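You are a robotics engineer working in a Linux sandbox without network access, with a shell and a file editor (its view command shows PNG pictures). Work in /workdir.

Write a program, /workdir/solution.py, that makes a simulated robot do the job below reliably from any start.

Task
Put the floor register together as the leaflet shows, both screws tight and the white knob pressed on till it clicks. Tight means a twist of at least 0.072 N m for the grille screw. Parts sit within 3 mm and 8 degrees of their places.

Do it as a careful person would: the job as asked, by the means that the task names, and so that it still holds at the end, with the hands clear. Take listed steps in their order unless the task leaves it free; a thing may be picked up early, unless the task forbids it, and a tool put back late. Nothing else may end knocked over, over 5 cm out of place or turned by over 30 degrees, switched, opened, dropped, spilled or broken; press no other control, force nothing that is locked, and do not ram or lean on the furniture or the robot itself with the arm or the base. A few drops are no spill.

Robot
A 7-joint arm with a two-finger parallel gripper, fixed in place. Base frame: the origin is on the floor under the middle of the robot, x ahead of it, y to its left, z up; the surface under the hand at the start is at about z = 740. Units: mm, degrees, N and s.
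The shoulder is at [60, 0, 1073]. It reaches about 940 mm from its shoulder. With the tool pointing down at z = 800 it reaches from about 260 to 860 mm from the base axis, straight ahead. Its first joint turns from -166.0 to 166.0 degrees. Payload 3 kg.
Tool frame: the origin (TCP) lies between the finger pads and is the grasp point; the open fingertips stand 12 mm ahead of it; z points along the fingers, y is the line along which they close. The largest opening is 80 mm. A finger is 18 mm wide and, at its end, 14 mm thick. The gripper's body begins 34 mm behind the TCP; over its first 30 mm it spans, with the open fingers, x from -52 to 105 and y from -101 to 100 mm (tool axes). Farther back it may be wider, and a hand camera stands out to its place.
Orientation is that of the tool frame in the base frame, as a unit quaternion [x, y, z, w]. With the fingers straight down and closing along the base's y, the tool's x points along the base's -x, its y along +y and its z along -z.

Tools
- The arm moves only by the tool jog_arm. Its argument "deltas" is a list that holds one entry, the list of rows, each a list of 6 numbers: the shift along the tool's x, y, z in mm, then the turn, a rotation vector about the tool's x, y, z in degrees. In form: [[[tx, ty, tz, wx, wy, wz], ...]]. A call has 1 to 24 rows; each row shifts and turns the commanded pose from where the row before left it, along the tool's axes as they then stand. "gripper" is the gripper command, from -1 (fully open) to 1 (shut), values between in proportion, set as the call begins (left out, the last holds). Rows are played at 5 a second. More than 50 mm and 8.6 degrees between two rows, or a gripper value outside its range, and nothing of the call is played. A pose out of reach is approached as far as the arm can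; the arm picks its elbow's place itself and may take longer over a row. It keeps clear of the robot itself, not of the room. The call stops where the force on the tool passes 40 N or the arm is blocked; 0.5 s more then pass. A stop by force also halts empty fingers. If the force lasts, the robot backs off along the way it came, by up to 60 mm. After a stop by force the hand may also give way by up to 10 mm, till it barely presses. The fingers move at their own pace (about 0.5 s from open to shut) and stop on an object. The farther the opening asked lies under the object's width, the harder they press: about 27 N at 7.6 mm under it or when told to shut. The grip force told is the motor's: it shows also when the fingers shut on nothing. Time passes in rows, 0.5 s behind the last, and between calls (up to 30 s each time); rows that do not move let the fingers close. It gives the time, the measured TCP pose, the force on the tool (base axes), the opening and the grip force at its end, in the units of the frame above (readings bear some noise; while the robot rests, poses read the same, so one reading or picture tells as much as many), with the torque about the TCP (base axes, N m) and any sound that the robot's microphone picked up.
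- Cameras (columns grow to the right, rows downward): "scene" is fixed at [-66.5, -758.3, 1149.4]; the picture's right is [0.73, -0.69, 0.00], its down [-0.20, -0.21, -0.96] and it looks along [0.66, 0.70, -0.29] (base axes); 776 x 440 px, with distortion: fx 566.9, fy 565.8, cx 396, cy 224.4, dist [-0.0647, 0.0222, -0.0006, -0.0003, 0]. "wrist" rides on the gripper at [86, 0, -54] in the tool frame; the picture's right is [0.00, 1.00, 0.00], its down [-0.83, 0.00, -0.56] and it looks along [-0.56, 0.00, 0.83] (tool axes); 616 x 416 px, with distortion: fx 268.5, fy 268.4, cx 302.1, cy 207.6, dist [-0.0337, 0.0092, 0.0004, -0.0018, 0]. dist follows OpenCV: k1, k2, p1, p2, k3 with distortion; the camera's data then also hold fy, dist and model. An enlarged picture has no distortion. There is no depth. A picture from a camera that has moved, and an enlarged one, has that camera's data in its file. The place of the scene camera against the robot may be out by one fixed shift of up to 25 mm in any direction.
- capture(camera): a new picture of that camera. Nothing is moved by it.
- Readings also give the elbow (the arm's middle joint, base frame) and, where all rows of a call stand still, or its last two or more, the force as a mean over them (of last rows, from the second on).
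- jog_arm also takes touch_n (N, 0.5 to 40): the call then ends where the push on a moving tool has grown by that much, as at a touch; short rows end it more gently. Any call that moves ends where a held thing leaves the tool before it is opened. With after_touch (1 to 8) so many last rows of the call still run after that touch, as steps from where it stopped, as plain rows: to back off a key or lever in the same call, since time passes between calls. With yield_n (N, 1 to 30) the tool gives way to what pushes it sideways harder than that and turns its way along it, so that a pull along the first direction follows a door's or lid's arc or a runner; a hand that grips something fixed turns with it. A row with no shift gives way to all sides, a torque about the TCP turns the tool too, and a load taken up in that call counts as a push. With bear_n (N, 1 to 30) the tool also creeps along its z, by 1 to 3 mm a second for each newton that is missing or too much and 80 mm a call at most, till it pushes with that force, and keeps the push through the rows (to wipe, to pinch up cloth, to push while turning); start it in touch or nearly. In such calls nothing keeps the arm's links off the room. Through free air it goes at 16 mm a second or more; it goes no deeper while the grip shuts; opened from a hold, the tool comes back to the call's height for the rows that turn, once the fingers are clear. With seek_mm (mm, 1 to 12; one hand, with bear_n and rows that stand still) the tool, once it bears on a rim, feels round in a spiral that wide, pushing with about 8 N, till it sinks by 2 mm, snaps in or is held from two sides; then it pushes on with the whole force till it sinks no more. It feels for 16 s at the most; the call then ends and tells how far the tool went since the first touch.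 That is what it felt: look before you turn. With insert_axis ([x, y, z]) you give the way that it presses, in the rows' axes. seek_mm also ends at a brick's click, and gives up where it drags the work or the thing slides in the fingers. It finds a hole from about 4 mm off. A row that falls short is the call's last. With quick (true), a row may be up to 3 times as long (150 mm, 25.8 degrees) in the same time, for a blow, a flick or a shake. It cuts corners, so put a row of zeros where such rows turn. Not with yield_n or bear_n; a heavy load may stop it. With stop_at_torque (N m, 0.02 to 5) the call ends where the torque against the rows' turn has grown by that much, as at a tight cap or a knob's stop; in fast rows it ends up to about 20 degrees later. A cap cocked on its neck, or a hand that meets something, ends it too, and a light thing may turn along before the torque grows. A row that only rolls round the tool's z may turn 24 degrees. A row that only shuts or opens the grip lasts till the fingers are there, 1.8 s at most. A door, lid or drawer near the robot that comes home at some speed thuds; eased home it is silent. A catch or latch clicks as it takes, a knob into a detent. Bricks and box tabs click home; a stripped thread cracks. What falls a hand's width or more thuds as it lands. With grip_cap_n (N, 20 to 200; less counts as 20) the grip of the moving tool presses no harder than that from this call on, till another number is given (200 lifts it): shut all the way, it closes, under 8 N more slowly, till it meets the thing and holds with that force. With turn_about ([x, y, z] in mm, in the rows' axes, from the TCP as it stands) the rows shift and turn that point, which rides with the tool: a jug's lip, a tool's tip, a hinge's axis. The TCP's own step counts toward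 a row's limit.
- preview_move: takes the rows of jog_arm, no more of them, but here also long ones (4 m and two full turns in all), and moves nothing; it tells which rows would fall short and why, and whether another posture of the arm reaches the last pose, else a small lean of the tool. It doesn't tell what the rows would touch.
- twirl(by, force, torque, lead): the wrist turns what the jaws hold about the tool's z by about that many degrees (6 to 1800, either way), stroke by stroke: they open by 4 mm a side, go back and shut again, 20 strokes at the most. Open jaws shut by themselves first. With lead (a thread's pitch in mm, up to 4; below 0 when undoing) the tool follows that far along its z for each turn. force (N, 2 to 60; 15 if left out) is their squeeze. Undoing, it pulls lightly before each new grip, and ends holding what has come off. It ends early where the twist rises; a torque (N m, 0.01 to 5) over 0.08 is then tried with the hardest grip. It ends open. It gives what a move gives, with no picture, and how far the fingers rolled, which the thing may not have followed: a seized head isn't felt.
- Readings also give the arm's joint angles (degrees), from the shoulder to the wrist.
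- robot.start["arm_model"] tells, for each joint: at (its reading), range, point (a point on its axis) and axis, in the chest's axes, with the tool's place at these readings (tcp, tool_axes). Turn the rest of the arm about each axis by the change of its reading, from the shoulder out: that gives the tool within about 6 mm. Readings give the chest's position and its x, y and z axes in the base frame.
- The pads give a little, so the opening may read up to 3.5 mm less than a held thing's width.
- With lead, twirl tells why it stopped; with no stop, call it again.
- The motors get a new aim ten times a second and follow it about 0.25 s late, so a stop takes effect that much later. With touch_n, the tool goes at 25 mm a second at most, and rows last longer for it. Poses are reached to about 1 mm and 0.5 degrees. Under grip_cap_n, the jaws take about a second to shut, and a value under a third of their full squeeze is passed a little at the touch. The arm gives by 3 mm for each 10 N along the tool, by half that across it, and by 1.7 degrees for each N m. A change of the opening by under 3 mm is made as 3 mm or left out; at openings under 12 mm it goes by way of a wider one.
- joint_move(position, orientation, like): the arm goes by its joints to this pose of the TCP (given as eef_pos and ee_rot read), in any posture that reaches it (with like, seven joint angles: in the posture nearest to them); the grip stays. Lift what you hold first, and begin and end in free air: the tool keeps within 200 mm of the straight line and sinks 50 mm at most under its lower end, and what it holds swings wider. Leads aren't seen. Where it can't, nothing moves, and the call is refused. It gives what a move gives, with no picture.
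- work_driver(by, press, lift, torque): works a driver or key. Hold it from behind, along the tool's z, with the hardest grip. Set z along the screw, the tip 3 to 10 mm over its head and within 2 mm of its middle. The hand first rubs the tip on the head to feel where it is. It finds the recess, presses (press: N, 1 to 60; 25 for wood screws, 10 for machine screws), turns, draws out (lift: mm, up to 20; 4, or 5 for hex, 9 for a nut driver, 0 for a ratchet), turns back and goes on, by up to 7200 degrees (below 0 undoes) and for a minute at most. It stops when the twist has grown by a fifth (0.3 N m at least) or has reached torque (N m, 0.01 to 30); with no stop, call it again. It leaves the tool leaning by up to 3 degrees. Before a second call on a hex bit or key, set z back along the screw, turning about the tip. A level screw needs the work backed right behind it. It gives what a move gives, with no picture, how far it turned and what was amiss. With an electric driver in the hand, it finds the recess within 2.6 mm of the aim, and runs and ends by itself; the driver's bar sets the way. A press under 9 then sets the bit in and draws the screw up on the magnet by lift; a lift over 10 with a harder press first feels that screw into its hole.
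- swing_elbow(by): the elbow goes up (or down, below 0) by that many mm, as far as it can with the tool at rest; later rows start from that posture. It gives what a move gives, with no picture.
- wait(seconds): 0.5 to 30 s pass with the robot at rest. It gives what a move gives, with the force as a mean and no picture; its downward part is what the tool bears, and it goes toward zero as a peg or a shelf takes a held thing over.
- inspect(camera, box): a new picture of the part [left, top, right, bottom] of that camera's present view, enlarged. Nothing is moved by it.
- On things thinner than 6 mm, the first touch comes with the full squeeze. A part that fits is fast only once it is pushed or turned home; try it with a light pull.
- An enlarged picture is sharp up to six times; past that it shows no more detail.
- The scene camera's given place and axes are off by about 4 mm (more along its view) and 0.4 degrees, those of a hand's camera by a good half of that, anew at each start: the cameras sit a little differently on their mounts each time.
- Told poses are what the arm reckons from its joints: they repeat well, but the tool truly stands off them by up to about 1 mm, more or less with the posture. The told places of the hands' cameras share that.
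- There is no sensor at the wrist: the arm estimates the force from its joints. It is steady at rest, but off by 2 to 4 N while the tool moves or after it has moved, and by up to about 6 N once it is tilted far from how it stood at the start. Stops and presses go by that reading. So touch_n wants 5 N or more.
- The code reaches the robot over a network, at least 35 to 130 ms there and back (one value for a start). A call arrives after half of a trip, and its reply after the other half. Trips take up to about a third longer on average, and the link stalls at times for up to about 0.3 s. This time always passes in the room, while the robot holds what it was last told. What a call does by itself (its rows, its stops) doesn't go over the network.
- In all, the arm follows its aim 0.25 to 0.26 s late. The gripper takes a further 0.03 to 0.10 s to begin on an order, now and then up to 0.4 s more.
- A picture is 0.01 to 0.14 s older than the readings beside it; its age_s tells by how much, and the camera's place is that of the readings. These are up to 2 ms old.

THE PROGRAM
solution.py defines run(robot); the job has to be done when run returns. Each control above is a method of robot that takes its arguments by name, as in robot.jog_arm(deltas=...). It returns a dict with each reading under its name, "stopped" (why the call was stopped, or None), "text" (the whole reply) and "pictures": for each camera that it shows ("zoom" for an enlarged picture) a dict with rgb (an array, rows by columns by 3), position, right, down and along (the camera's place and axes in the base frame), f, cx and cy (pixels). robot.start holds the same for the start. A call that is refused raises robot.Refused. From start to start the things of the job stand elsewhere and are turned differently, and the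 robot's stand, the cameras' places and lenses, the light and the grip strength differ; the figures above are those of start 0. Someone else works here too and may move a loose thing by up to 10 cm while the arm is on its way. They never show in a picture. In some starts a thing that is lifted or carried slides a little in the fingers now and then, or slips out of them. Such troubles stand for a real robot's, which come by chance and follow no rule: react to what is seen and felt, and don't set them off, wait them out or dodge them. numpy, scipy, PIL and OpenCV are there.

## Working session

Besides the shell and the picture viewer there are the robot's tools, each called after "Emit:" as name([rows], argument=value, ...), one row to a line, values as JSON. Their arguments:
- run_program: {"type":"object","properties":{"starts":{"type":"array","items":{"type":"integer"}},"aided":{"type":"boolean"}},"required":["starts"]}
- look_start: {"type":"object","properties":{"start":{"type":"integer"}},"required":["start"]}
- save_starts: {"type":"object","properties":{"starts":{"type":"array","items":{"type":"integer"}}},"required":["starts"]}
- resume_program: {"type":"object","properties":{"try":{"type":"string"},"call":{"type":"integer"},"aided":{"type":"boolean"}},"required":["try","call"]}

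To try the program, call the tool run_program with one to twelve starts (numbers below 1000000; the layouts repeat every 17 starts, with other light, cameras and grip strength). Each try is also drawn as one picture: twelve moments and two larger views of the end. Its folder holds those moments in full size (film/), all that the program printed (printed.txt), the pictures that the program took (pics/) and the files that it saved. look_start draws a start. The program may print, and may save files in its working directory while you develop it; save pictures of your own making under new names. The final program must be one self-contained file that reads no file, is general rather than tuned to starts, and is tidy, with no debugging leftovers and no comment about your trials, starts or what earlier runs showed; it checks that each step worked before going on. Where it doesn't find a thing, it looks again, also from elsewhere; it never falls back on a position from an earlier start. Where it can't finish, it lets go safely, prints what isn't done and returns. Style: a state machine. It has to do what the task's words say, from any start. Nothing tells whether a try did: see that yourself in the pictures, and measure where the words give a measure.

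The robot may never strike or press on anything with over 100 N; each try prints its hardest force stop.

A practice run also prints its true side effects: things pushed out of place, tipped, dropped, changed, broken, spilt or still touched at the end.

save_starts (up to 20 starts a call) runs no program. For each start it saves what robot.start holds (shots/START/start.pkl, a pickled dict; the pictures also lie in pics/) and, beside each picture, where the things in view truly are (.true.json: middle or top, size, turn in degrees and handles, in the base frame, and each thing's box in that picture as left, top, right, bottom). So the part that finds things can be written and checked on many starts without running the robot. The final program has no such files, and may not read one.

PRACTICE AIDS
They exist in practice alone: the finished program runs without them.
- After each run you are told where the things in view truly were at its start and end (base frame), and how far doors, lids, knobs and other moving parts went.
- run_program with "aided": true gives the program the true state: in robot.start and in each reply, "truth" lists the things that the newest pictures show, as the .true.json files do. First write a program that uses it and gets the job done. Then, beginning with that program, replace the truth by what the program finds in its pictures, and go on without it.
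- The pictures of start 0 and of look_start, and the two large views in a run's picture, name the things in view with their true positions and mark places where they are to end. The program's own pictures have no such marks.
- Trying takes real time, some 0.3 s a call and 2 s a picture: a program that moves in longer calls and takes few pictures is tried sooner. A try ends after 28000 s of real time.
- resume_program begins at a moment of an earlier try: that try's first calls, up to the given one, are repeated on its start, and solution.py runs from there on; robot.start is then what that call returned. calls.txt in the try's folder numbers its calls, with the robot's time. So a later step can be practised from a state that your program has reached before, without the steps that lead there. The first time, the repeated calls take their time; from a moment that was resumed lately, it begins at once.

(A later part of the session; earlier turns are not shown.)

```bash
cd /workdir && sed -n 361,704p dev/p4_job.py
```

```text
        return best.pose if best.score > (0.72 if best.score and best.pose[2, 3] > TABLE + 25 else 0.6) else None

    def fit_screw(self, place, side):
        pictures, rays = [], []
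        for aside, elevation in ((-35, 82), (side, 55)):
            picture = self.view(place, 165, heading(place) + aside, elevation, span=34, width=40)
            pixel = picture.speck("brass", place, 25, (40, 260))
            if pixel is None:
                return best_fit([])
            pictures.append(picture)
            rays.append((picture.eye, picture.ray(pixel)))
            place = picture.on_level(pixel, place[2])
        middle = meeting(rays, place)
        for picture, (eye, ray) in zip(pictures, rays):
            picture.pose = shifted(picture.pose, middle - eye - ((middle - eye) @ ray) * ray)
        guesses = [nudged(make_pose(middle, turn_z(yaw) @ turn([0, pitch, 0])), [-6.5, 0, 0, 0, 0, 0])
                   for pitch in range(-81, 90, 18) for yaw in range(0, 360, 15)]
        guesses.sort(key=lambda pose: -sum(
            sample(p.tone("brass"), p.project(apply(pose, SCREW.corners * 0.9))).mean() for p in pictures))
        return best_fit(fit_shape(SCREW, pictures, guess, (3, 3, 3, 0, 25, 25), 3, slack=0.5)
                        for guess in guesses[:4])

    def locate_knob(self, middle):
        """Looks at a white speck from three sides; gives its pose if it is the knob."""
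        pictures = self.three_views(middle, 42)
        best = fit_by_sight_lines(KNOB, pictures, make_pose(middle - 9 * UP))
        if best.score > 0.55:
            face = apply(best.pose, drum(2, [(18, 1.5), (18, 6.2)]))
            bore, ring = sample(pictures[1].tone("white"), pictures[1].project(face)).reshape(2, -1).mean(1)
            pose = nudged(best.pose, [0, 0, 18, 180, 0, 0]) if bore < ring - 0.4 else best.pose
        else:
            fits = []
            for pitch, pace in ((0, 360), (30, 60), (60, 30), (90, 10), (120, 30), (150, 60)):
                for yaw in range(0, 360, pace):
                    rot = turn_z(yaw) @ turn([0, pitch, 0])
                    fit = fit_by_sight_lines(KNOB_BODY, pictures, make_pose(middle - 9 * rot[:, 2], rot))
                    fits.append(fit._replace(score=fit.score + 0.05 * (pitch % 90 == 0)))
            best = best_fit(fits)
            pose = best.pose
        core = apply(pose, skin(box(5, 5, (4, 14)), 2.5))
        foreign = [np.mean(np.max([sample(picture.tone(tone), picture.project(core))
                                   for tone in ("copper", "brass", "dark")], 0) > 0.78) for picture in pictures]
        return pose if best.score > 0.45 and np.median(foreign) < 0.22 else None

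    def three_views(self, place, span):
        return [self.view(place, 120 + 0.8 * span, heading(place) + side, elevation, span, 80)
                for side, elevation in ((50, 62), (0, 88), (-50, 62))]

    def spines(self, long, pictures, place, half):
        """The ends of the stretches of line round a place where a long thing may lie."""
        pitch = 2.5 if long.radius < 10 else 4.0
        axes = [np.arange(at - half, at + half, pitch) for at in place[:2]]
        heights = np.arange(1, 230 if long.shape is DRIVER_CAPS else 100, pitch)
        points = np.stack(np.meshgrid(*axes, TABLE + heights), -1).reshape(-1, 3)
        known = [thing.solids(1)[0] for thing in self.bench.things if "louver" in thing.kind]
        if long.tone == "grey":
            known = self.bench.hiders(self.bench.all("grille"), 2)
        votes = votes_for(pictures, long.tone, points, min(2.5 * long.radius + 8, 80), known)
        # A thin rod may be hidden or dull in one of the pictures.
        for least in (3, 2) if long.radius < 10 else (3,):
            lines = list(self.lines_in(long, points[votes >= least]))
            if lines:
                break
        return lines

    def lines_in(self, long, points):
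        points = points[self.bench.bears(points)]
        for pose, corners in self.lookalikes(5):
            points = points[box_gaps(corners, apply(inverse(pose), points)) > 0]
        points = points[::len(points) // 3000 + 1]
        for _ in range(3):
            if len(points) > 20:
                ends, near = line_through(points, long.radius, long.length, self.chance)
                points = points[~near]
                if np.linalg.norm(ends[1] - ends[0]) > 0.25 * long.length:
                    yield ends

    def search_long(self, kind, spot):
        marks, visited = LONG[kind], []
        span, close = max(190, 0.75 * marks[0].length), 0.6 * marks[0].length + 50
        wide = self.three_views(spot + 20 * UP, span)
        middles = [ends.mean(0) for long in marks for ends in self.spines(long, wide, spot, span)]
        for middle in sorted(middles, key=lambda middle: np.linalg.norm(middle - spot) // 60):
            if all(np.linalg.norm(middle - other) > 25 for other in visited):
                visited.append(middle)
                fit = self.fit_near(kind, self.three_views(middle, close), middle, close)
                if fit.score > 0.45:
                    return fit.pose
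        return None

    def fit_near(self, kind, pictures, place, half):
        """The best fit round a place of a long thing that is not one of those known."""
        marks = [np.zeros(3), LONG[kind][0].spine[:3, 3]]
        known = [apply(thing.pose, marks) for thing in self.bench.things if kind in thing.kind]
        fits = [self.fit_long(long, pictures, ends) for long in LONG[kind]
                for ends in self.spines(long, pictures, place, half)[:1]]
        return best_fit(fit for fit in fits if all(
            np.linalg.norm(other - apply(fit.pose, marks), axis=1).min() > 8 for other in known))

    def fit_long(self, long, pictures, ends):
        """The best fit of a long thing whose spine runs through the ends."""
        def fit_at(spine):
            fit = fit_shape(long.shape, pictures, spine @ inverse(long.spine), (5, 5, 5, 10, 10, 10),
                            5 + long.length / 50, slack=0.8)
            corners = apply(fit.pose, long.shape.corners)
            sunk = np.any((corners[:, 2] < TABLE - 4) & self.bench.bears(corners))
            stemless = 1 - filling(BAR.solids[-1], fit.pose, pictures) if long.shape is BAR_BACK else 0
            return fit._replace(score=fit.score + 0.05 * (fit.pose[2, 2] - 1) - 0.5 * sunk - 0.4 * stemless)

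        spines = []
        for first, last in (ends, ends[::-1]):
            along, unseen = unit(last - first), long.length - np.linalg.norm(last - first)
            rot = turn_z(heading(along)) @ turn([0, angle_between(along, UP) - 90, 0])
            for slide, spin in itertools.product((-0.5, 0, 0.5) if unseen > 8 else (0,), long.spins):
                spines.append(make_pose(ends.mean(0) + slide * unseen * along, rot @ turn([spin, 0, 0])))
        best = best_fit(map(fit_at, spines))
        for _ in range(2):
            best = best_fit([best] + [
                fit_at(nudged(best.pose @ long.spine, [slide * long.length, 0, 0, 0, 0, 0]))
                for slide in (0, 0.03, -0.03, 0.06, -0.06)])
        if long.shape is LOUVER and self.fork_evidence(best.pose, pictures) < 0:
            turned_over = fit_at(nudged(best.pose, [0, 0, 1.2, 180, 0, 0]) @ long.spine)
            return turned_over._replace(score=best.score)
        return best

    @staticmethod
    def fork_evidence(pose, pictures):
        """Above zero if a louver so posed looks rough on its fork's side and smooth on its back."""
        axes = np.meshgrid(np.arange(-9, 10, 0.7), np.arange(-10, 10, 0.7), [0.6])
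        patch, evidence = apply(pose, np.stack(axes, -1)[:, :, 0]), 0.0
        for picture in pictures:
            shades = cv2.GaussianBlur(sample(picture.tone("shade"), picture.project(patch)), (0, 0), 1)
            rough = np.abs(cv2.Laplacian(shades, -1, ksize=3))[2:-2, 2:-2].mean()
            facing = unit(picture.eye - pose[:3, 3]) @ pose[:3, 2]
            evidence += facing ** 3 * np.clip(np.log(rough / 0.09 + 1e-3), -2, 1)
        return evidence

    # -- picking up and putting down

    def take_hold(self, thing, grasp, widths):
        """From above the grasp: down, shut, and check that the opening lies within widths."""
        arm = self.arm
        above = arm.aim[2, 3] - grasp[2, 3]
        arm.go(raised(grasp, above), step=15)
        if arm.feel(-(above - 3) * UP, 10, step=5):
            raise self.lose(thing, f"something is in the way of the {thing.kind}")
        with contextlib.suppress(Trouble):
            arm.settle(grasp, (1.0, 0.8, 0.8), 2, touch_n=12)
        self.shut_on(thing, widths)

    def pinch(self, thing, grip, widths, aside=0.0, sink=2.5):
        """From above the grip: down till the fingertips touch, aside as far as is free, and shut."""
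        arm = self.arm
        arm.go(raised(grip, arm.aim[2, 3] - grip[2, 3]), step=15)
        touched = arm.feel((grip[2, 3] + 14 - arm.aim[2, 3]) * UP, 10, step=5)
        if not touched:
            arm.settle(raised(grip, 14), (0.6, 0.6, 0.8), 3, touch_n=12)
            arm.feel(-(14 + sink) * UP, 6)
        if arm.pose[2, 3] > grip[2, 3] + 2.5:
            raise self.lose(thing, f"something is in the way of the {thing.kind}")
        if aside:
            arm.rise(1.5)
            arm.feel(aside * unit(grip[:3, 0] * [1, 1, 0]), 5, step=1)
            arm.feel(-2.5 * UP, 5, step=1)
        self.shut_on(thing, widths)

    def shut_on(self, thing, widths):
        arm = self.arm
        opening = arm.width
        if not widths[0] < arm.grip(0) < widths[1]:
            arm.grip(opening)
            raise self.lose(thing, f"the fingers missed the {thing.kind}")
        self.bench.forget(thing)
        self.held, self.stray = Thing(thing.kind, inverse(arm.pose) @ thing.pose), None
        self.home, self.widths = thing.pose, widths

    def centre_hold(self, point=(0, 0, 0), across=(0, 1, 0)):
        """The jaws have centred this point of the held thing, and squared its sides there."""
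        hold = self.held.pose
        line = hold[:3, :3] @ across
        rot = turn_onto(line, [0, np.sign(line[1]), 0]) @ hold[:3, :3]
        self.held.pose = make_pose(apply(hold, point) * [1, 0, 1] - rot @ point, rot)

    def hand_for(self, pose):
        """The hand's pose that brings the held thing to this pose."""
        return pose @ inverse(self.held.pose)

    def tip(self):
        """Where the working end of the held screw, driver or knob is."""
        return apply(self.arm.pose @ self.held.pose, [TIPS[self.held.kind], 0, 0])

    def tip_is_at(self, point, direction):
        """A touch has shown that, along this direction, the tip is level with the point."""
        shift = direction * ((point - self.tip()) @ direction)
        self.held.pose = shifted(self.held.pose, shift @ self.arm.pose[:3, :3])

    def upright(self, tip, yaw):
        """The hand that holds the screw or driver plumb, with its tip at that point."""
        hold = self.held.pose
        rot = turn_onto(hand_down(yaw) @ hold[:3, 0], -UP) @ hand_down(yaw)
        return make_pose(tip - rot @ apply(hold, [TIPS[self.held.kind], 0, 0]), rot)

    def slant(self):
        """The slant of the held screw or driver."""
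        return slant_of(self.held.pose[:3, 0])

    def propped(self, tip, yaw, lean, tilt):
        """The hand, so tilted, with the held thing's tip at a point and its shaft leaning so."""
        pivot = tip - TIPS[self.held.kind] * hand_down(yaw, lean)[:, 2]
        return make_pose(pivot - hand_down(yaw, tilt) @ self.held.place, hand_down(yaw, tilt))

    def swivelled(self, slant):
        """The held thing has been swung in the fingers to this slant."""
        self.held.pose = make_pose(self.held.place,
                                   turn([0, slant - self.slant(), 0]) @ self.held.pose[:3, :3])

    def put_down(self, pose):
        """Lowers the held thing to about this pose until it rests there, and lets go."""
        self.travel(raised(self.hand_for(pose), 25))
        if not self.arm.feel(-17 * UP, 8, step=3):
            self.arm.feel(-16 * UP, 6)
        self.let_go(self.arm.width + 12, 50)

    def let_go(self, width, height):
        self.arm.grip(width)
        self.held, self.stray = None, Thing(self.held.kind, self.arm.pose @ self.held.pose)
        self.arm.rise(min(height, 15), step=5)
        self.arm.rise(height - min(height, 15), step=25)

    # -- righting a thing that lies awkwardly

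    @staticmethod
    def righting(kind, up, turns):
        """(cost, turn): of these turns of the hand, the one that brings the tool's up nearest to up."""
        leans = np.degrees(np.arccos(np.clip(turns[:, 2] @ up, -1, 1)))
        costs = leans / (2 if kind == "tie bar" else 6) + 3 * np.abs(turns[:, 2, 1])
        return costs.min(), turns[costs.argmin()]

    def grip_offers(self, thing, pose, grip, skews):
        """(cost, hand, opening, pose, grip) for each way to put the fingers round this grip."""
        point = apply(pose, grip.point)
        turns = LAYING_TURNS[LAYING_TURNS[:, 2, 0] > -(grip.point[2] + 18) / 100]
        for across in np.outer((1, -1), pose[:3, :3] @ grip.across):
            slope = 90 - angle_between(across, UP)
            rolls = {float(np.clip(slope + askew, -most, most)) for most in (4, 12, 22) for askew in skews
                     if abs(slope) < most + 28}
            for roll, skew, tilt in itertools.product(rolls, skews, (-48, -40, -28, -14, 0, 14)):
                rot = turn_z(heading(across) - 90 + skew) @ turn([roll, 0, 0]) @ hand_down(0, tilt)
                up = turn_onto(across @ rot, [0, 1, 0]) @ (pose[:3, 2] @ rot)
                righting = self.righting(thing.kind, up, turns)[0]
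                if grip is TAB_EDGES:
                    righting = abs(slant_of(-up)) / 15 if -44 < slant_of(-up) < 47 else 25
                cost = (grip.cost + righting + abs(tilt) / 15 + abs(roll) / 10
                        + (abs(slope - roll) + abs(skew)) / 4)
                for depth, gap in itertools.product((2, 7, 10.5), (16, 9)):
                    hand = make_pose(point - rot @ [tilt * depth / 90, 0, depth], rot)
                    opening = grip.width + gap
                    sunk = TABLE - apply(hand, np.concatenate(fingertips(opening)))[:, 2].min()
                    if sunk < 1.5:
                        yield (cost + depth / 5 + 12 / gap + self.chance.uniform(0, 1.5),
                               raised(hand, max(sunk, 0)), opening, pose, grip)

    def plan_rescue(self, thing, skews=(0,)):
        """Any grip on the thing, askew by one of these angles, after which it can be set down right."""
        axis = np.array(ROUND_ABOUT.get(thing.kind, (0, 0, 0)))
        poses = [thing.pose @ make_pose([0, 0, 0], turn(axis * spin))
                 for spin in (range(0, 360, 15) if axis.any() else [0])]
        offers = [offer for pose in poses for grip in GRIPS[thing.kind]
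                  for offer in self.grip_offers(thing, pose, grip, skews)]
        if not axis.any():
            offers = [offer for offer in offers if self.arm.strain(offer[1]) < 1 and thing.distance(
                apply(offer[1], hand_skin(2 * math.ceil(offer[2] / 2))), hollow=True) > 1]
        return self.cheapest(offers, [thing], 0.5, spare=3)

    def can_stroke(self, thing, stroke, opening):
        """Whether the fingers can go down at the stroke's start and along it, meeting only the thing."""
        hands = [hand for pair in zip(stroke, stroke[1:]) for hand in [pair[0]] + way(*pair, 25)]
        return (max(map(self.arm.strain, stroke)) < 0.9
                and thing.distance(apply(stroke[0], hand_skin(opening)), hollow=True) > 2
                and all(self.bench.room(hand, opening, spare=3) > 2 for hand in hands))

    def plan_topple(self, louver):
        """(stroke, opening): fingers to either side of the fork tip an overturned louver back."""
        across, along, fork = louver.pose[:3, :3].T
        if fork[2] > 0.2 or abs(along[2]) > 0.3:
            return None
        ahead = unit(np.cross(along, UP))
        ahead *= -np.sign(ahead @ (fork if fork[2] > -0.95 else across))
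        edge = min(apply(louver.pose, [[20, 0, 0], [-20, 0, 2]]), key=lambda point: point @ ahead)
        floor = apply(louver.pose, LOUVER.corners)[:, 2].min()
        for lowest, tilt, side in itertools.product((4, 9, 14), (0, -20), (0, 180)):
            rot = hand_down(heading(ahead) + side, tilt)
            stroke = [make_pose(np.r_[(edge + run * ahead)[:2], floor + height] - TIP_REACH * rot[:, 2], rot)
                      for run, height in ((-18, lowest), (-9, lowest), (16, 21), (50, 21))]
            if self.can_stroke(louver, stroke, 26):
                return stroke, 26
        return None

    def plan_push(self, thing):
        """(stroke, opening): shut fingers move a part of the thing into the open."""
        bench, offers = self.bench, []
        points = np.concatenate([apply(pose, skin(corners, 18)) for pose, corners in thing.boxes()])
        for point, angle in itertools.product(self.chance.permutation(points)[:100], range(0, 360, 30)):
            ahead = turn_z(angle)[:, 0]
            ends = np.array([point, point + 45 * ahead])
            far = np.maximum(np.linalg.norm(ends[:, :2], axis=1) - EASY_REACH, 0)
            before, after = np.min([other.gaps(ends) + 30 * (other.kind in GRIPS)
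                                    for other in bench.things], 0) - 2 * far
            if after > before + 10 and bench.bears(point + 150 * ahead):
                tips = np.r_[point[:2], max(point[2] - 5, bench.level_under(point) + 1.5)]
                for side, tilt in itertools.product(range(0, 360, 90), (0, -20, -38)):
                    rot = hand_down(angle + side, tilt)
                    offers.append((before - after + abs(tilt) / 8 + self.chance.uniform(0, 10), [
                        make_pose(tips + run * ahead - TIP_REACH * rot[:, 2], rot) for run in (-22, 45)]))
        for _, stroke in sorted(offers, key=lambda offer: offer[0]):
            if self.can_stroke(thing, stroke, 0):
                return stroke, 0
        raise Trouble(f"the {thing.kind} lies where the fingers cannot reach it")

    def plan_bed(self, wishes, holds, rest):
        """A pose for the held thing on the table: one of the wishes, or where a hold is easy.

        rest gives the axes, in the thing's own, that are to stand upright; holds are told in those.
        """
        hold, load = self.held.pose @ rest, self.load()
        low, body = np.r_[load, np.concatenate(fingertips(self.arm.width))], hand_skin(20)
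        spare = (body[body[:, 2] < -15] @ LAYING_TURNS[:, 2].T).min(0) - (low @ LAYING_TURNS[:, 2].T).min(0)
        _, lean = self.righting(self.held.kind, hold[:3, 2], LAYING_TURNS[spare > 4.5])
        lowest = (low @ lean[2]).min()
        beds = [(-20, wish) for wish in wishes] + [
            (0, flat_pose(*spot[:2], yaw_of(self.bench.pose) + yaw))
            for spot in self.free_spots() for yaw in range(0, 360, 45)]
        offers = []
        for cost, bed in beds:
            rot = turn_z(yaw_of(bed) - heading(lean @ hold[:3, 1]) + 90) @ lean
            hand = make_pose([*(bed[:3, 3] - rot @ hold[:3, 3])[:2], TABLE - lowest], rot)
            cost += (np.linalg.norm(hand[:3, 3] - self.arm.pose[:3, 3]) / 80 + self.chance.uniform(0, 1)
                     + min(6 * self.arm.strain(bed @ easy) + 12 * (self.bench.room(bed @ easy, 32) < 3)
                           for easy in holds))
            offers.append((cost, hand, self.arm.width + 12))
        plan = self.cheapest(offers, least_room=4, spare=8, load=load)
        if plan is None:
            raise Trouble(f"no free place for the {self.held.kind}")
        return plan[1] @ self.held.pose
```

```bash
cd /workdir && cat dev/p2_parts.py dev/p5_steps.py
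```

```text
# ---------------------------------------------------------------- the parts

def both_sides(tone, corners, axis):
    return (tone, corners), (tone, corners * np.where(np.arange(3) == axis, -1, 1))


RIM_HEIGHT = 56.0
FRAME = Shape(("dark", box(153, 55, (0, 55.2))), ("dark", box(173, 14, (53, 55.2))),
              sharp=lambda points: points[:, 2] > 52.5)
FRAME_RIM = Shape(*[("black", corners) for _, corners in FRAME.solids], sharp=FRAME.sharp)
FRAME_WALLS = Shape(*both_sides("dark", box(153, (46, 55), (0, RIM_HEIGHT)), 1),
                    *both_sides("dark", box((145, 153), 55, (0, RIM_HEIGHT)), 0))
UPPER_WALLS = Shape(*both_sides(None, box((150, 153), 55, (20, RIM_HEIGHT)), 0))
LOUVER = Shape(("brass", drum(1, [(-51, 2.6), (51, 2.6)], (-17.1, 0, 2.5))),
               ("pale", box((-15, 20), 44.2, (0, 1.2))), (None, box(8.5, 6.5, (0, 21))))
BLADE = Shape(("pale", box(17.5, 44.2, (0, 1.2))))
ROD = Shape(LOUVER.solids[0], LOUVER.solids[2])
BAR = Shape(("red", box(138, 2, (1, 19))), ("red", box(7.5, 2, (18, 42.7))),
            ("red", box(2.5, 2, (42, 54))))
BAR_BACK = Shape(*BAR.solids, sharp=lambda points: points[:, 2] > 17)
STEM_END = Shape(("lit red", box(2.9, 2, (53, 53.1))))
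GRILLE = Shape(*both_sides("copper", box(174.5, (47, 68.8), (7, 11)), 1),
               *both_sides("copper", box(146, (47, 50), (2, 11)), 1),
               *both_sides("copper", box((143.8, 174.5), 68.8, (7, 11)), 0),
               *both_sides("copper", box(31, (4.1, 11), (8, 11)), 1),
               *both_sides("copper", box((30, 146), 5.3, (6.5, 11)), 0),
               *both_sides("copper", box((30.2, 34), 47, (7, 11)), 0))
GRILLE_RIM = Shape(("copper", box(174.3, 68.7, (7, 11))))
KNOB = Shape(("pale", drum(2, [(17.8, 8.05), (18, 8)])))
KNOB_FOOT = Shape(("pale", drum(2, [(0, 9.6), (14, 9.6)], sides=48)),
                  sharp=lambda points: points[:, 2] < 0.2)
KNOB_BODY = Shape(("white", drum(2, [(0, 9.95), (14.2, 10), (18, 7.6)], sides=48)))
# A screw's origin is the middle of its head; x runs toward its tip.
SCREW = Shape(("brass", drum(0, [(-2, 3.5), (-0.8, 4.4), (2, 4.4)])),
              ("brass", drum(0, [(2, 2.3), (16.9, 2.3), (18, 1.7)])))
HEAD = Shape(SCREW.solids[0])
CROWN = Shape(SCREW.solids[0], sharp=lambda points: points[:, 0] < 0)
HOLE = Shape(("shade", drum(2, [(-0.55, 3.0), (-0.5, 3.0)])))
SCREW_LIE = (0, 0, 4.4, 0, 9, 0)
# The driver's origin is the point of its axis where it is gripped; x runs toward its tip.
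DRIVER = Shape(("brass", drum(0, [(-25, 5.1), (-22, 12.2), (-17, 16), (-10, 16.2)])),
               ("dark", drum(0, [(-10, 16.2), (27, 16.5), (53.5, 11.6)])),
               ("brass", drum(0, [(53.5, 11.6), (71, 12.8), (76, 10)])),
               ("steel", drum(0, [(76, 2.7), (173.5, 2.7), (178.5, 0.8)])))
DRIVER_LIE = (0, 0, 16.2, 0, 1.8, 0)
DRIVER_CAPS = Shape(DRIVER.solids[0], DRIVER.solids[2],
                    sharp=lambda points: np.abs(points[:, 0] - 22) > 32.5)
BIT = Shape((None, drum(0, [(-100, 2.7), (-16, 2.7)])),
            ("shade", drum(0, [(-15, 2.95), (-8, 2.95), (0, 0.4)])))
TIPS = {"screw": 18.0, "driver": 178.5, "knob": 0.0}
BLOCK = Shape(("sallow", box(45, 18, (0, 19))))
# The leaflet is known by the four drawings in its lower row; its origin is under its front edge.
LEAFLET_LEAN = make_pose([0, 0, 0], turn([-26.7, 0, 0]))
LEAFLET = Shape(*[("shade", apply(LEAFLET_LEAN, [[x, 0, up] for x, up in drawing])) for drawing in (
    ((-195, 62), (-112, 38), (-103, 68), (-186, 89)), ((-99, 12), (2, 12), (2, 74), (-99, 97)),
    ((9, 76), (88, 50), (99, 80), (18, 101)), ((107, 52), (197, 52), (197, 88), (107, 88)))])


def fingertips(width):
    """The rounded ends of both fingers, in the tool's axes."""
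    side = [(8.5, -9), (8.5, 8), (7.6, 11.1), (5.6, 12.3), (3, 12.5)]
    tip = np.array([[s * x, y, z] for x, z in side for s in (1, -1)
                    for y in (width / 2, width / 2 + 11)])
    return [tip, tip * [1, -1, 1]]


def finger_solids(width):
    """All of the fingers that can hide something from the wrist camera."""
    pad = box(9, (width / 2, width / 2 + 15), (-10, 12.5))
    shank = box(11, (width / 2, width / 2 + 27), (-36, -9))
    return [solid * [1, side, 1] for solid in (pad, shank) for side in (1, -1)]


def skin(corners, pitch):
    """Points all over the faces of a box."""
    low, high = corners.min(0), corners.max(0)
    counts = np.ceil((high - low) / pitch).astype(int) + 1
    shares = np.stack(np.meshgrid(*[np.linspace(0, 1, n) for n in counts]), -1).reshape(-1, 3)
    return low + shares[np.any((shares == 0) | (shares == 1), 1)] * (high - low)


@functools.lru_cache(maxsize=None)
def hand_skin(width):
    """Points over the fingers, the gripper's body, its plug, the camera and the wrist."""
    inner = width / 2
    finger = np.concatenate([skin(box(6, (inner, inner + 14), (9, 12.5)), 4),
                             skin(box(8.5, (inner, inner + 14), (-9, 10)), 4),
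                             skin(box(10, (inner + 2, inner + 19), (-20, -9)), 6),
                             skin(box(11, (inner + 2, inner + 27), (-34, -20)), 7)])
    return np.concatenate([finger, finger * [1, -1, 1],
                           skin(box(22, 101, (-48, -34)), 8), skin(box(27, 101, (-68, -48)), 12),
                           skin(box(32, 101, (-130, -68)), 16),
                           skin(box((-52, -32), 20, (-95, -46)), 10),
                           skin(box((68, 108), 20, (-80, -37)), 10),
                           skin(box((32, 70), 20, (-90, -55)), 14),
                           skin(box(55, 55, (-290, -130)), 28)])


# The room that each kind of thing takes, as boxes in its own axes.
BULK = {
    "frame": [box(153, 55, (0, RIM_HEIGHT)), box(173, 14, (0, RIM_HEIGHT)),
              box(115, 75, (0, 12)), box(175, 30, (0, 12))],
    "leaflet": [box(212, (-2, 120), (0, 300))],
    "wall": [box((-900, -585), (30, 200), (0, 1200))],
    "grille": [box(175, 69, (0, 11))],
    "tie bar": [box(138, 2, (0, 20)), box(8, 5, (0, 54))],
    "stand": [box(122, 20, (0, 18))],
    "driver": [box((-24, 81), 17, 17), box((81, 180), 4, 4)],
    "louver": [box((-20, -14), 51, (0, 5.2)), box((-15, 20), 44.5, (0, 1.5)), box(8, 6, (0, 21))],
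    "knob": [box(10, 10, (0, 18))],
    "block": [box(46, 19, (0, 19))],
    "screw": [box((-2, 18), 4.5, 4.5)],
    "head": [box(5, 5, (0, 9))],
}
BULK["fitted louver"] = BULK["louver"]
TABLE_TOP = box((-575, 555), (-272, 395), 999)
HOLLOWS = {"frame": box(150, 49, 500), "grille": box(30, 47, 500)}


# ---------------------------------------------------------------- the job

SLOTS = [-126.0 + 42 * k for k in range(7)]
HOLES = [-163.0, 163.0]
LEDGE, BAR_LEVEL, GRILLE_LEVEL, PLATE, KNOB_LEVEL, STEM_TOP = 12.0, 19.0, 50.0, 61.0, 63.0, 72.0
HEAD_HEIGHT, KNOB_HEIGHT = 4.0, 18.0
HOLE_TO_END, STAND_FLOOR = 14.4, 5.0
# How far a thing may be raised, rolled and pitched, and still be taken in the usual way.
LEANS = {"grille": (3.5, 2.5, 1.2), "tie bar": (4, 11, 2.5), "knob": (5, 8, 5)}
THREAD_PITCH, THREAD_LENGTH = 0.8, 5.0
TIGHT = 0.15
MOST_SLANT = 4.0
MOST_VISITS = 14


class Job(Hands):
    """A state machine: each step does one thing, checks it and names the next step.

    A step that names none leaves the choice to next_task.
    """

    def __init__(self, robot):
        super().__init__(robot)
        self.frame, self.grille = None, None
        self.fitted = {}
        self.suspect = None
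        self.empty_holes = list(HOLES)
        self.loose_heads = {}
        self.driver_home = None
        self.done = set()

    def wanted(self):
        counts = {"grille": 1, "tie bar": 1, "driver": 1, "louver": len(self.empty_slots()),
                  "knob": 1, "block": 1}
        return {kind: 0 if kind in self.done else count for kind, count in counts.items()}

    def empty_slots(self):
        return [x for x in SLOTS if x not in self.fitted]

    def in_frame(self, x, z):
        return nudged(self.frame, [x, 0, z, 0, 0, 0])

    # -- the frame

    def find_frame(self):
        arm, camera = self.arm, self.camera
        arm.go(raised(arm.aim, max(0, 400 - arm.height)), gripper=-1.0)
        for azimuth in (0, 40, -40, 80, -80):
            area = flat_pose(*(turn_z(azimuth) @ [500, 0, 0])[:2], azimuth)
            arm.go(camera.vantage(area[:3, 3], 560, azimuth, 85))
            picture = camera.take()
            plan = Plan([picture], raised(area, 50), (380, 600), 3)
            for pose, _ in plan.search(FRAME_WALLS, range(0, 180, 3), 14, 80, 3, 0.2):
                fit = fit_shape(FRAME, [picture], pose, FLAT, 12, slack=2)
                if fit.score > 0.55 and self.measure_frame(fit.pose, picture):
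                    return self.look_round
        raise Trouble("the frame is not in sight")

    def measure_frame(self, pose, overview):
        arm, camera = self.arm, self.camera
        if pose[:2, 1] @ pose[:2, 3] < 0:
            pose = nudged(pose, [0, 0, 0, 0, 0, 180])
        wood = overview.project(apply(pose, skin(box(450, (-250, 100), 0), 15)))
        camera.tint = [float(np.median(sample(hue, wood[overview.shows(wood)])))
                       for hue in overview.hues()]
        above = camera.vantage(apply(pose, [0, 0, RIM_HEIGHT]), 300, yaw_of(pose) + 90, 88)
        for x, y, least in ((0, 0, 0.7), (-380, -150, 0.68), (380, -150, 0.65), (-300, -250, 0.6), (0, 0, 0.5)):
            if not self.calibrated:
                arm.go(shifted(above, pose[:3, :3] @ [x, y, 0]))
                self.calibrated = camera.calibrate(least)
        if not self.calibrated:
            raise Trouble("the fingertips are not seen well enough to place the camera")
        arm.go(above)
        picture = self.close_up(FRAME, pose, 12)
        fit = fit_shape(FRAME_RIM, [picture], pose, (8, 8, 3, 0, 0, 8), 10, slack=0.8)
        if fit.score < 0.7:
            return False
        pose = raised(fit.pose, TABLE - fit.pose[2, 3])
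        self.bench = Bench(pose)
        self.frame = max((pose, nudged(pose, [0, 0, 0, 0, 0, 180])),
                         key=lambda frame: self.post_glint(picture, frame))
        self.bench.add("frame", self.frame)
        return True

    @staticmethod
    def post_glint(picture, frame):
        """How bright the posts' tops are, were the frame to face this way."""
        tops = [[x - 17 + side + across, y, 27.5] for x in SLOTS for side in (-6.8, 6.8)
                for y in (-48.5, 48.5) for across in (-0.7, 0, 0.7)]
        return -sample(picture.tone("dark"), picture.project(apply(frame, tops))).mean()

    def look_round(self):
        self.survey()
        if any(len(self.bench.all(kind)) < count for kind, count in self.wanted().items()
               if kind != "block"):
            self.survey()
        for bar in self.bench.all("tie bar"):
            self.note_stand(bar)

    # -- louvers

    def plan_louver(self, louver):
        """(cost, grasp, opening): a grip across the fork that also reaches an empty slot."""
        offers = []
        for side, tilt in itertools.product((0, 180), (0, -10, 8)):
            seated = make_pose([0, 0, 18], hand_down(side, tilt))
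            strain = min(self.arm.strain(self.in_frame(x, LEDGE) @ seated) for x in self.empty_slots())
            for height, roll in ((18, 0), (23, 0), (23, 4), (23, -4), (23, 9), (23, -9)):
                hold = make_pose([0, 0, height], hand_down(side, tilt, roll))
                cost = abs(tilt) / 4 + abs(roll) / 2 + (height - 18) / 2 + 6 * strain ** 2
                if strain < 1:
                    offers.append((cost, louver.pose @ hold, 32))
        return self.cheapest(offers, [louver])

    def clear_slot(self):
        """A louver did not go in: another may have fallen into the frame there."""
        self.stray, self.suspect = self.suspect, None

    def take_louver(self):
        louvers = self.need("louver")
        plans = [(self.plan_louver(louver), louver) for louver in louvers]
        plans = [(plan, louver) for plan, louver in plans if plan]
        if not plans:
            raise self.lose(self.chance.choice(louvers), "no louver lies handy")
        (_, grasp, _), louver = max(plans, key=lambda pair: self.arm.strain(
            self.in_frame(0, LEDGE) @ inverse(pair[1].pose) @ pair[0][1]) - 0.02 * pair[0][0])
        hold = inverse(louver.pose) @ grasp
        self.travel(raised(grasp, 65), width=32)
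        self.refit(louver, LOUVER, [self.close_up(LOUVER, louver.pose, 12)])
        self.take_hold(louver, louver.pose @ hold, (9, 14))
        self.centre_hold()
        self.arm.rise(25)
        return self.seat_louver

    def refit_frame(self, picture, hiders):
        """The frame as this posture of the arm sees it; only its sides are seen well."""
        fit = fit_shape(FRAME_RIM, [picture], self.frame, (0, 2, 0.5, 0, 0.3, 0.2), 3, hiders, 0.6)
        return nudged(self.frame, offset(self.frame, fit.pose) * [0, 1, 0, 0, 0, 1] * (fit.score > 0.5))

    def seat_louver(self):
        arm = self.arm
        slot = min(self.empty_slots(), key=lambda x: arm.strain(self.hand_for(self.in_frame(x, LEDGE))))
        self.travel(self.hand_for(self.in_frame(slot, RIM_HEIGHT + 25)))
        for along, aside in ((0, 0), (0, 0), (1.5, 1), (-1.5, -1), (0, 2), (0, -2)):
            arm.go(self.hand_for(self.in_frame(slot, RIM_HEIGHT + 7)), step=10)
            picture = self.camera.take(apply(self.in_frame(slot, RIM_HEIGHT), box(40, 66, (0, 15))))
            self.check_hold(ROD, picture, (3, 0.5, 3, 2, 0, 0.3), least=0.6)
            frame = self.refit_frame(picture, LOUVER.placed(arm.pose @ self.held.pose))
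            seat = nudged(frame, [slot + along, aside, LEDGE, 0, 0, 0])
            arm.settle(self.hand_for(raised(seat, RIM_HEIGHT - LEDGE + 3)), (1.5, 0.4, 1.5))
            if not arm.feel(-(RIM_HEIGHT - LEDGE - 3) * UP, 10, step=3):
                arm.feel(-9 * UP)
            if (arm.pose @ self.held.pose)[2, 3] < seat[2, 3] + 1.8:
                break
        else:
            self.suspect = Thing("louver", self.in_frame(slot, LEDGE))
            raise Trouble("the louver does not go down into its notches")
        self.let_go(26, 60)
        if not self.louver_seated(slot, self.close_up(LOUVER, seat, 10)):
            raise Trouble("the louver is not seen in its notches")
        self.suspect = None
        self.note_fitted("louver", self.in_frame(slot, LEDGE))

    def louver_seated(self, slot, picture):
        """Whether the picture, or else a nearer one, shows a louver in this slot's notches."""
        seat = self.in_frame(slot, LEDGE)

        def shown(picture):
            fit = fit_shape(LOUVER, [picture], seat, (4, 1, 0, 0, 0, 4), 5, UPPER_WALLS.placed(self.frame))
            miss = offset(seat, fit.pose)
            return fit.score > 0.35 and fit.count > 30 and abs(miss[0]) < 3.5 and abs(miss[5]) < 3

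        return shown(picture) or shown(self.view(seat[:3, 3], 200, None, 88, 80, 60))

    def unseated_louver(self):
        """A slot whose louver is not seen in its notches, or None."""
        picture = self.view(self.in_frame(0, LEDGE)[:3, 3], 290, yaw_of(self.bench.pose) + 90, 88, 175, 80)
        return next((slot for slot in SLOTS if not self.louver_seated(slot, picture)), None)

    def check_louvers(self):
        slot = self.unseated_louver()
        if slot is not None:
            self.bench.forget(self.fitted[slot])
            self.stray = Thing("louver", self.fitted.pop(slot).pose)
            raise Trouble("a louver does not lie in its notches")
        return self.take_bar

    # -- tie bar

    def note_stand(self, bar):
        """A bar that is off the table sits in its stand."""
        if bar.place[2] > TABLE + 2.5:
            self.bench.forget(*self.bench.all("stand"))
            self.bench.add("stand", raised(bar.pose, TABLE - bar.place[2]))

    def plan_bar(self, bar):
        offers = []
        for end, tilt in itertools.product((0, 180), (0, -10)):
            hold = make_pose([0, 0, 37], hand_down(end, tilt))
            strain = min(self.arm.strain(self.bar_seat(way) @ hold) for way in (0, 180))
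            offers.append((abs(tilt) / 4 + 6 * strain ** 2, bar.pose @ hold, 26, hold))
        return self.cheapest(offers, [bar])

    def take_bar(self):
        bar = self.need("tie bar")[0]
        facing = heading(bar.place)
        side = facing + wrap(yaw_of(bar.pose) + 90 - facing, 180)
        picture = self.view(apply(bar.pose, BAR.middle), 250, side, 55, span=160)
        self.refit(bar, BAR, [picture], (8, 8, 0, 3, 0, 8), least=0.45)
        plan = self.plan_bar(bar)
        if plan is None:
            raise self.lose(bar, "the tie bar does not stand handy")
        _, grasp, width, hold = plan
        self.travel(raised(grasp, 60), width)
        picture = self.camera.take(apply(bar.pose, box(100, 25, (0, 54))))
        self.refit(bar, BAR, [picture], (0, 3, 0, 3, 0, 2), 4, 0.45)
        bar.pose = flat_pose(*bar.place[:2], yaw_of(bar.pose), bar.place[2])
        self.note_stand(bar)
        self.take_hold(bar, bar.pose @ hold, (1.5, 6))
        self.centre_hold((0, 0, 37))
        self.arm.rise(25, step=4)
        return self.seat_bar

    def bar_seat(self, way, lean=0.0):
        return self.in_frame(0, BAR_LEVEL) @ make_pose([0, 0, 0], turn_z(way) @ turn([lean, 0, 0]))

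    def by_tab_edges(self):
        return self.held.kind == "tie bar" and abs(self.held.pose[1, 0]) > 0.8

    def plan_seating(self, hold):
        """(cost, hand, opening, seat) for a tie bar so held; it may lean a little to spare the hand."""
        seats = [(abs(lean), self.bar_seat(way, lean)) for way in (0, 180) for lean in (0, 3, -3, 6, -6)]
        return self.cheapest([(cost, seat @ inverse(hold), 24, seat) for cost, seat in seats], [self.stray], 3)

    def lower_bar(self, seat, along, aside):
        """Lowers the bar so far off its seat; tells how high over the seat it stopped."""
        arm = self.arm
        arm.go(self.hand_for(raised(seat, 24)), step=8)
        if not self.by_tab_edges():
            picture = self.camera.take()
            fit = fit_shape(BAR, [picture], arm.pose @ self.held.pose, (0, 0.5, 0, 0.3, 0, 1), 2)
            if fit.score > 0.5:
                self.held.pose = inverse(arm.pose) @ fit.pose
            seat = self.refit_frame(picture, []) @ inverse(self.frame) @ seat
        seat = nudged(seat, [along, aside, 0, 0, 0, 0])
        arm.settle(self.hand_for(raised(seat, 19)), (0.6, 0.5, 1.5), touch_n=12)
        gap = 19
        for _ in range(2):
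            if gap > 15:
                arm.feel(-(gap + 3) * UP, 10)
                gap = (arm.pose @ self.held.pose)[2, 3] - seat[2, 3]
        return gap

    def seat_bar(self):
        """A bar that stops high is on the forks and is tried aside; one on the pins, along."""
        plan = self.plan_seating(self.held.pose)
        if plan is None:
            raise Trouble("no room to set the tie bar on the pins")
        seat = plan[3]
        self.travel(self.hand_for(raised(seat, 60)))
        if self.by_tab_edges():
            self.check_hold(BAR, self.camera.take(), (0.5, 0, 2.5, 0, 1, 0), 4, 0.35)
        alongs, asides = [-3, 3, -1.5, 1.5], [-2.2, 2.2, -1.2, 1.2]
        along, aside, gaps = 0, 0, {}
        while True:
            gap = gaps[along, aside] = self.lower_bar(seat, along, aside)
            if gap > 9 and asides:
                aside = asides.pop()
            elif 3 < gap <= 9 and alongs:
                along = alongs.pop()
            else:
                break
        # The bar may have slid in the fingers; then its seat is where it went deepest.
        if gap > 3 and self.lower_bar(seat, *min(gaps, key=lambda at: gaps[at] + abs(at[0]) / 2)) > 9:
            raise Trouble("the tie bar does not go down onto the pins")
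        self.let_go(24, 60)
        self.note_fitted("tie bar", self.bar_seat(0))

    def bar_seated(self):
        seat = self.bar_seat(0)
        for aside, elevation in ((90, 50), (110, 60)):
            picture = self.view(apply(seat, BAR.middle), 230, yaw_of(self.bench.pose) + aside, elevation, 160)
            fit = fit_shape(BAR_BACK, [picture], seat, (4, 0.8, 4, 0, 2, 0.5), 5)
            miss = offset(seat, fit.pose)
            if fit.score > 0.4 and abs(miss[0]) < 3 and abs(miss[2]) < 3.5 and abs(miss[4]) < 1.6:
                return True
        return False

    def check_bar(self):
        if not self.bar_seated():
            self.done.remove("tie bar")
            raise self.lose(self.bench.all("tie bar")[0], "the tie bar does not sit on the pins")
        return self.clear_screws
```

```bash
cd /workdir && cat dev/p6_screws.py
```

```text
    # -- loose screws

    def find_screws(self, count):
        sought, bench = SOUGHT["screw"], self.bench
        for again in (False, True):
            for x, y in self.lookouts(again) if len(bench.all("screw")) < count else ():
                tiles = [self.snap(bench.at(x, y + along), 230) for along in (-140, 70)]
                hiders = [solid for thing in bench.things for solid in thing.solids(3)[:2]
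                          if thing.kind in ("frame", "leaflet", "driver", "louver", "screw", "head")]
                plan = Plan(tiles, nudged(bench.pose, [np.clip(x, -340, 330), -15, sought.level, 0, 0, 0]),
                            (220, 250), 1, hiders)
                for pose, _ in plan.search(sought.mark, sought.yaws, 5, sought.apart, 3, sought.least):
                    screw = self.locate_screw(apply(pose, [6.5, 0, sought.level]))
                    if screw is not None and all(
                            thing.distance(screw[None, :3, 3]) > 2 for thing in bench.all("screw")):
                        bench.add("screw", screw)
                    if len(bench.all("screw")) >= count:
                        return

    @staticmethod
    def screw_grip(point, level, yaw, tilt, aside):
        """The hand with its fingertips down on this level, beside the point."""
        rot = hand_down(yaw, tilt)
        hand = make_pose(point - rot @ [aside, 0, 8.5], rot)
        return raised(hand, level - apply(hand, fingertips(0)[0])[:, 2].min())

    def plan_shift(self, screw):
        """(cost, grip, opening, aside): any grip on a screw, best across its head."""
        axis, offers, corners = screw.pose[:3, 0], [], apply(screw.pose, SCREW.corners)
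        level = self.bench.level_under(corners[corners[:, 2].argmax()] - 1.5 * UP)
        for yaw in np.r_[heading(axis) + np.arange(0, 360, 15), yaw_of(self.frame) + np.arange(0, 360, 90)]:
            along = abs(hand_down(yaw)[:, 1] @ axis)
            point = screw.place + 8 * min(1, 1.5 * along) * axis
            if point[2] < level + 1:
                point = corners[corners[:, 2] > corners[:, 2].max() - 3.5].mean(0)
            awkward = 8 * along if along < 0.3 else 3 if along > 0.97 else 6
            for tilt, aside in itertools.product((0, 12, -12, 24, -24), (0, 5, -5, 9, -9)):
                cost = (awkward + abs(tilt) / (2 if tilt * aside < 0 else 8) + abs(aside) / 3
                        + 8 * (hand_down(yaw, tilt)[:, 2] @ axis) ** 8 + self.chance.uniform(0, 1.5))
                offers.append((cost, self.screw_grip(point, level, yaw, tilt, aside), 18 + 12 * along, aside))
        return self.cheapest(offers, [screw], 1.5, spare=6)

    def shift_screw(self, screw, plan):
        """Lays a screw where it can be taken for its hole."""
        _, grip, width, aside = plan
        self.travel(raised(grip, 45), width)
        self.pinch(screw, grip, (2, 22), aside)
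        if self.arm.width < 12:
            self.centre_hold()
        self.arm.rise(20, step=5)
        self.put_down(self.screw_bed())

    def screw_bed(self):
        """A pose for the held screw, lying free on the table with room for the leaning hand."""
        hold, offers = self.held.pose, []
        tilt = min((0, -20, 15, -40), key=lambda t: abs((hand_down(0, t) @ hold[:3, 0])[2] + 0.15) + abs(t) / 150)
        points = np.r_[apply(hold, SCREW.corners), fingertips(0)[0]]
        for spot in self.free_spots():
            shade = max(0, 110 - min(thing.distance(spot[None]) for thing in self.bench.things
                                     if thing.kind in ("frame", "leaflet")))
            for yaw in heading(spot) + np.arange(-90, 181, 45):
                rot = hand_down(yaw, tilt)
                hand = make_pose(spot - rot @ hold[:3, 3], rot)
                hand = raised(hand, TABLE - apply(hand, points)[:, 2].min())
                cost = np.linalg.norm(spot - self.arm.pose[:3, 3]) / 60 + 6 * self.arm.strain(hand) + shade / 8
                if cost < 14 and self.bench.room(hand, 30, spare=12) > 10:
                    offers.append((cost, self.leaning_grip(hand @ hold, -30), 18, hand @ hold))
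        plan = self.cheapest(offers, least_room=10, spare=12)
        if plan is None:
            raise Trouble("no free place for the screw")
        return plan[3]

    def leaning_grip(self, screw_pose, tilt):
        """A grip on a lying screw's head that lets its shank stand out beyond the fingertips."""
        return self.screw_grip(screw_pose[:3, 3], TABLE, yaw_of(screw_pose) + 180, tilt, tilt / 12)

    def clear_screws(self):
        """Moves aside any screw that would ride on the grille or be roofed over by it."""
        self.find_screws(len(self.empty_holes))
        grille, frame = self.need("grille")[0], self.bench.all("frame")[0]
        for screw in self.bench.all("screw"):
            top = apply(screw.pose, SCREW.corners)[:, 2].max()
            riding = grille.distance(screw.place[None]) < 12 and top > TABLE + 12
            plan = (riding or frame.distance(screw.place[None]) < 45) and self.plan_shift(screw)
            if plan:
                return self.shift_screw(screw, plan)
            if riding:
                self.bench.forget(screw)
                self.make_stray(grille)
                return self.take_stray
        return self.take_grille

    # -- grille

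    def plan_grille(self, grille):
        offers = []
        for end, roll in itertools.product((0, 180), (0, 3, -3, 6, -6, 9, -9, 13, -13)):
            hold = make_pose([0, 0, 16], hand_down(end, 0, roll))
            strain = min(self.arm.strain(self.grille_seat(way) @ hold) for way in (0, 180))
            offers.append((abs(roll) / 2 + 6 * strain ** 2, grille.pose @ hold, 34, hold))
        return self.cheapest(offers, [grille])

    def take_grille(self):
        grille = self.need("grille")[0]
        side = heading(grille.place) + wrap(yaw_of(grille.pose) + 90 - heading(grille.place), 180)
        picture = self.view(apply(grille.pose, GRILLE.middle), 260, side, 85, span=195, width=60)
        self.refit(grille, GRILLE_RIM, [picture], (8, 8, 1.5, 0, 0, 8))
        plan = self.plan_grille(grille)
        if plan is None:
            raise self.lose(grille, "the grille does not lie handy")
        _, grasp, width, hold = plan
        self.travel(raised(grasp, 60), width)
        self.refit(grille, GRILLE, [self.camera.take()], (2, 2, 1, 0, 0, 0.5), 4, 0.4)
        self.take_hold(grille, grille.pose @ hold, (18, 25))
        self.centre_hold((0, 0, 9))
        self.arm.rise(30, step=3)
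        return self.seat_grille

    def grille_seat(self, way):
        return nudged(self.frame, [0, 0, GRILLE_LEVEL, 0, 0, way])

    def seat_grille(self):
        arm = self.arm
        seat = min(map(self.grille_seat, (0, 180)), key=lambda seat: arm.strain(self.hand_for(seat)))
        self.travel(self.hand_for(raised(seat, 45)))
        for x, y in ((0, 0), (0, 1), (0, -1), (1.5, 0), (-1.5, 0)):
            arm.go(self.hand_for(raised(seat, 28)), step=8)
            self.check_hold(GRILLE, self.camera.take(), (3, 0.7, 3, 4, 4, 1), 8, 0.28)
            arm.settle(self.hand_for(nudged(seat, [x, y, 10, 0, 0, 0])), (0.6, 0.5, 1.5))
            arm.feel(-14 * UP, 10)
            if (arm.pose @ self.held.pose)[2, 3] < seat[2, 3] + 1.8:
                break
        else:
            raise Trouble("the grille does not go down into the frame")
        self.let_go(34, 60)
        self.note_fitted("grille", self.grille_seat(0))

    def check_grille(self):
        grille, seat = self.bench.all("grille")[0], self.grille_seat(0)
        for elevation in (88, 70):
            picture = self.view(apply(seat, GRILLE.middle), 300, yaw_of(self.bench.pose) + 90, elevation, 195, 60)
            fit = fit_shape(GRILLE_RIM, [picture], seat, (3, 3, 1, 0, 0, 2), 5, slack=0.8)
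            miss = offset(seat, fit.pose)
            if fit.score > 0.5 and np.abs(miss).max() < 3:
                self.grille = grille.pose = nudged(seat, miss * [1, 1, 0, 0, 0, 1])
                return self.take_screw
        self.done.remove("grille")
        raise self.lose(grille, "the grille does not sit on the frame")

    # -- screws into their holes

    def hole(self, x, height=0.0):
        return apply(self.grille, [x, 0, PLATE - GRILLE_LEVEL + height])

    def proud(self, x):
        """How far the head in this hole has yet to go down."""
        return self.loose_heads[x][2] - self.hole(x, HEAD_HEIGHT)[2]

    def take_screw(self):
        arm, bench = self.arm, self.bench
        self.find_screws(1)
        if not bench.all("screw"):
            self.stray = Thing("screw", make_pose(self.hole(self.empty_holes[-1])))
            raise Trouble("no screw in sight")
        screw = bench.all("screw")[-1]
        pose = self.locate_screw(apply(screw.pose, [6.5, 0, 0]))
        if pose is None:
            raise self.lose(screw, "the screw is not where it was")
        screw.pose, plan = pose, None
        if pose[2, 3] < TABLE + 8 and abs(pose[2, 0] + 0.15) < 0.25:
            screw.pose = nudged(flat_pose(*pose[:2, 3], yaw_of(pose)), SCREW_LIE)
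            plan = self.cheapest([(0.1 * (35 + tilt), self.leaning_grip(screw.pose, tilt), 18, tilt)
                                  for tilt in (-35, -28, -20)], [screw], 3, spare=6)
        if plan is None or arm.strain(plan[1]) > 0.85:
            plan = self.plan_shift(screw)
            if plan is None:
                self.make_stray(screw)
                return self.push_stray
            return self.shift_screw(screw, plan)
        _, grip, width, tilt = plan
        self.travel(raised(grip, 35), width=26)
        self.refit(screw, SCREW, [self.snap(screw.place, 26)], (4, 4, 0, 0, 0, 10), 4, 0.45)
        screw.pose = nudged(flat_pose(*screw.place[:2], yaw_of(screw.pose)), SCREW_LIE)
        arm.grip(width)
        self.pinch(screw, self.leaning_grip(screw.pose, tilt), (6, 10))
        self.centre_hold()
        arm.rise(20, step=5)
        return self.insert_screw

    def nearest(self, holes):
        return min(holes, key=lambda x: np.linalg.norm(self.hole(x) - self.arm.pose[:3, 3]))

    def find_hole(self, x, picture):
        fit = best_fit(fit_shape(HOLE, [picture], make_pose(self.hole(x + along)), (3, 3, 0, 0, 0, 0), 3)
                       for along in (0, 2.5, -2.5))
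        if fit.score < 0.6:
            raise Trouble("the screw's hole is not in sight")
        return fit.pose[:3, 3]

    def swing_screw(self, x, outward):
        """Brushes the shank against the grille's end until the screw hangs plumb."""
        arm, yaw = self.arm, heading(outward)
        rot = hand_down(yaw)
        start, low, end = (make_pose(self.hole(x, height) + away * outward - rot @ self.held.place, rot)
                           for away, height in ((36, 4.6), (20, 4.6), (HOLE_TO_END - 1.3, 14)))
        self.travel(shifted(start, 10 * outward + 22 * UP))
        arm.settle(start, (1, 1, 0.6), touch_n=12)
        arm.go(low, end, step=2, touch_n=18)
        self.swivelled(0)
        self.tip_is_at(self.find_hole(x, self.snap(self.hole(x), 18)) + HOLE_TO_END * outward, outward)
        arm.go(shifted(arm.aim, 2 * outward), shifted(arm.aim, 2 * outward + 14 * UP), step=4)

    def insert_screw(self):
        arm, x = self.arm, self.nearest(self.empty_holes)
        outward = np.sign(x) * self.grille[:3, 0]
        self.swing_screw(x, outward)
        yaw, mouth, spread = heading(outward), self.hole(x), (2.5, 0.7, 0.3, 0, 8, 2)
        for along, aside in ((0.5, 0), (0.5, 0), (1.3, 0), (0.5, 0.9), (0.5, -0.9), (-0.6, 0)):
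            arm.go(self.upright(mouth + 9 * UP, yaw), step=5)
            picture = self.snap(mouth + 8 * UP, 26)
            self.check_hold(SCREW, picture, spread, 4, 0.72, TIPS["screw"])
            mouth = self.find_hole(x, picture)
            arm.settle(self.upright(mouth + turn_z(yaw) @ [along, aside, 2.5], yaw), (0.4, 0.4, 1))
            touched = arm.feel(-17 * UP, 5, step=1)
            depth = mouth[2] - self.tip()[2]
            log("depth", depth, (self.tip() - mouth) @ turn_z(yaw))
            if 2.5 < depth < 9:
                arm.feel((depth - 12) * UP, 10, step=1)
                depth = mouth[2] - self.tip()[2]
                log("depth then", depth, (self.tip() - mouth) @ turn_z(yaw))
            if not touched:
                raise Trouble("the screw does not reach its thread")
            if depth > 9:
                break
            if depth < 2.5:
                self.tip_is_at(mouth, UP)
                spread = (0.3, 0.7, 2.5, 0, 8, 2)
        else:
            raise Trouble("the screw does not go into its hole")
        self.let_go(18, 30)
        return self.note_screw(x, mouth + (HEAD_HEIGHT + THREAD_LENGTH) * UP)

    def note_screw(self, x, top):
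        """A screw stands in this hole, the top of its head there."""
        self.stray = None
        self.empty_holes.remove(x)
        self.loose_heads[x] = top
        return self.run_in_screw

    def measure_head(self, place):
        """The top of the head of the screw that stands in the hole at this place, or None."""
        mouth = np.r_[place[:2], TABLE + PLATE]
        for aside in (0, 60):
            picture = self.view(mouth + 6 * UP, 130, heading(mouth) + aside, 45, span=26, width=30)
            fit = best_fit(fit_shape(CROWN, [picture], make_pose(mouth + height * UP, turn([0, 90, 0])),
                                     (3, 0.5, 0.5, 0, 0, 0), 3) for height in (2, 4.5, 7))
            if fit.score > 0.78:
                return fit.pose[:3, 3] + 2 * UP
        return None

    def twirl_screw(self, top, turns):
        """Twirls the head whose top is there, with the fingertips just clear of the grille."""
        arm = self.arm
        hand = make_pose([*top[:2], TABLE + PLATE + TIP_REACH], hand_down(heading(top) + 45))
        self.travel(raised(hand, 30), width=24)
        arm.settle(raised(hand, 14), (0.5, 0.5, 1))
        arm.feel(-17 * UP, 6)
        if arm.pose[2, 3] < hand[2, 3] + 2.5:
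            arm.rise(2.5)
            left = 360 * turns
            while left > 150:
                before = arm.reply["time_s"]
                arm.do("twirl", by=min(left, 1800), force=15)
                left -= arm.reply.get("fingers rolled", left)
                if arm.reply["time_s"] < before + 50 or arm.reply["stopped"]:
                    break
            arm.grip(24)
        arm.rise(30)
        arm.unwind()

    def run_in_screw(self):
        """Turns the screw in with the fingers until its head is about down."""
        x = max(self.loose_heads, key=self.proud)
        for _ in range(3):
            if self.proud(x) > 2.4:
                self.twirl_screw(self.loose_heads[x], (self.proud(x) - 1.2) / THREAD_PITCH)
                top = self.measure_head(self.loose_heads[x])
                if top is None:
                    self.empty_holes.append(x)
                    self.stray = Thing("screw", make_pose(self.loose_heads.pop(x)))
                    raise Trouble("the screw is not seen in its hole")
                self.loose_heads[x] = top
        self.bench.add("head", make_pose(self.hole(x)))
```

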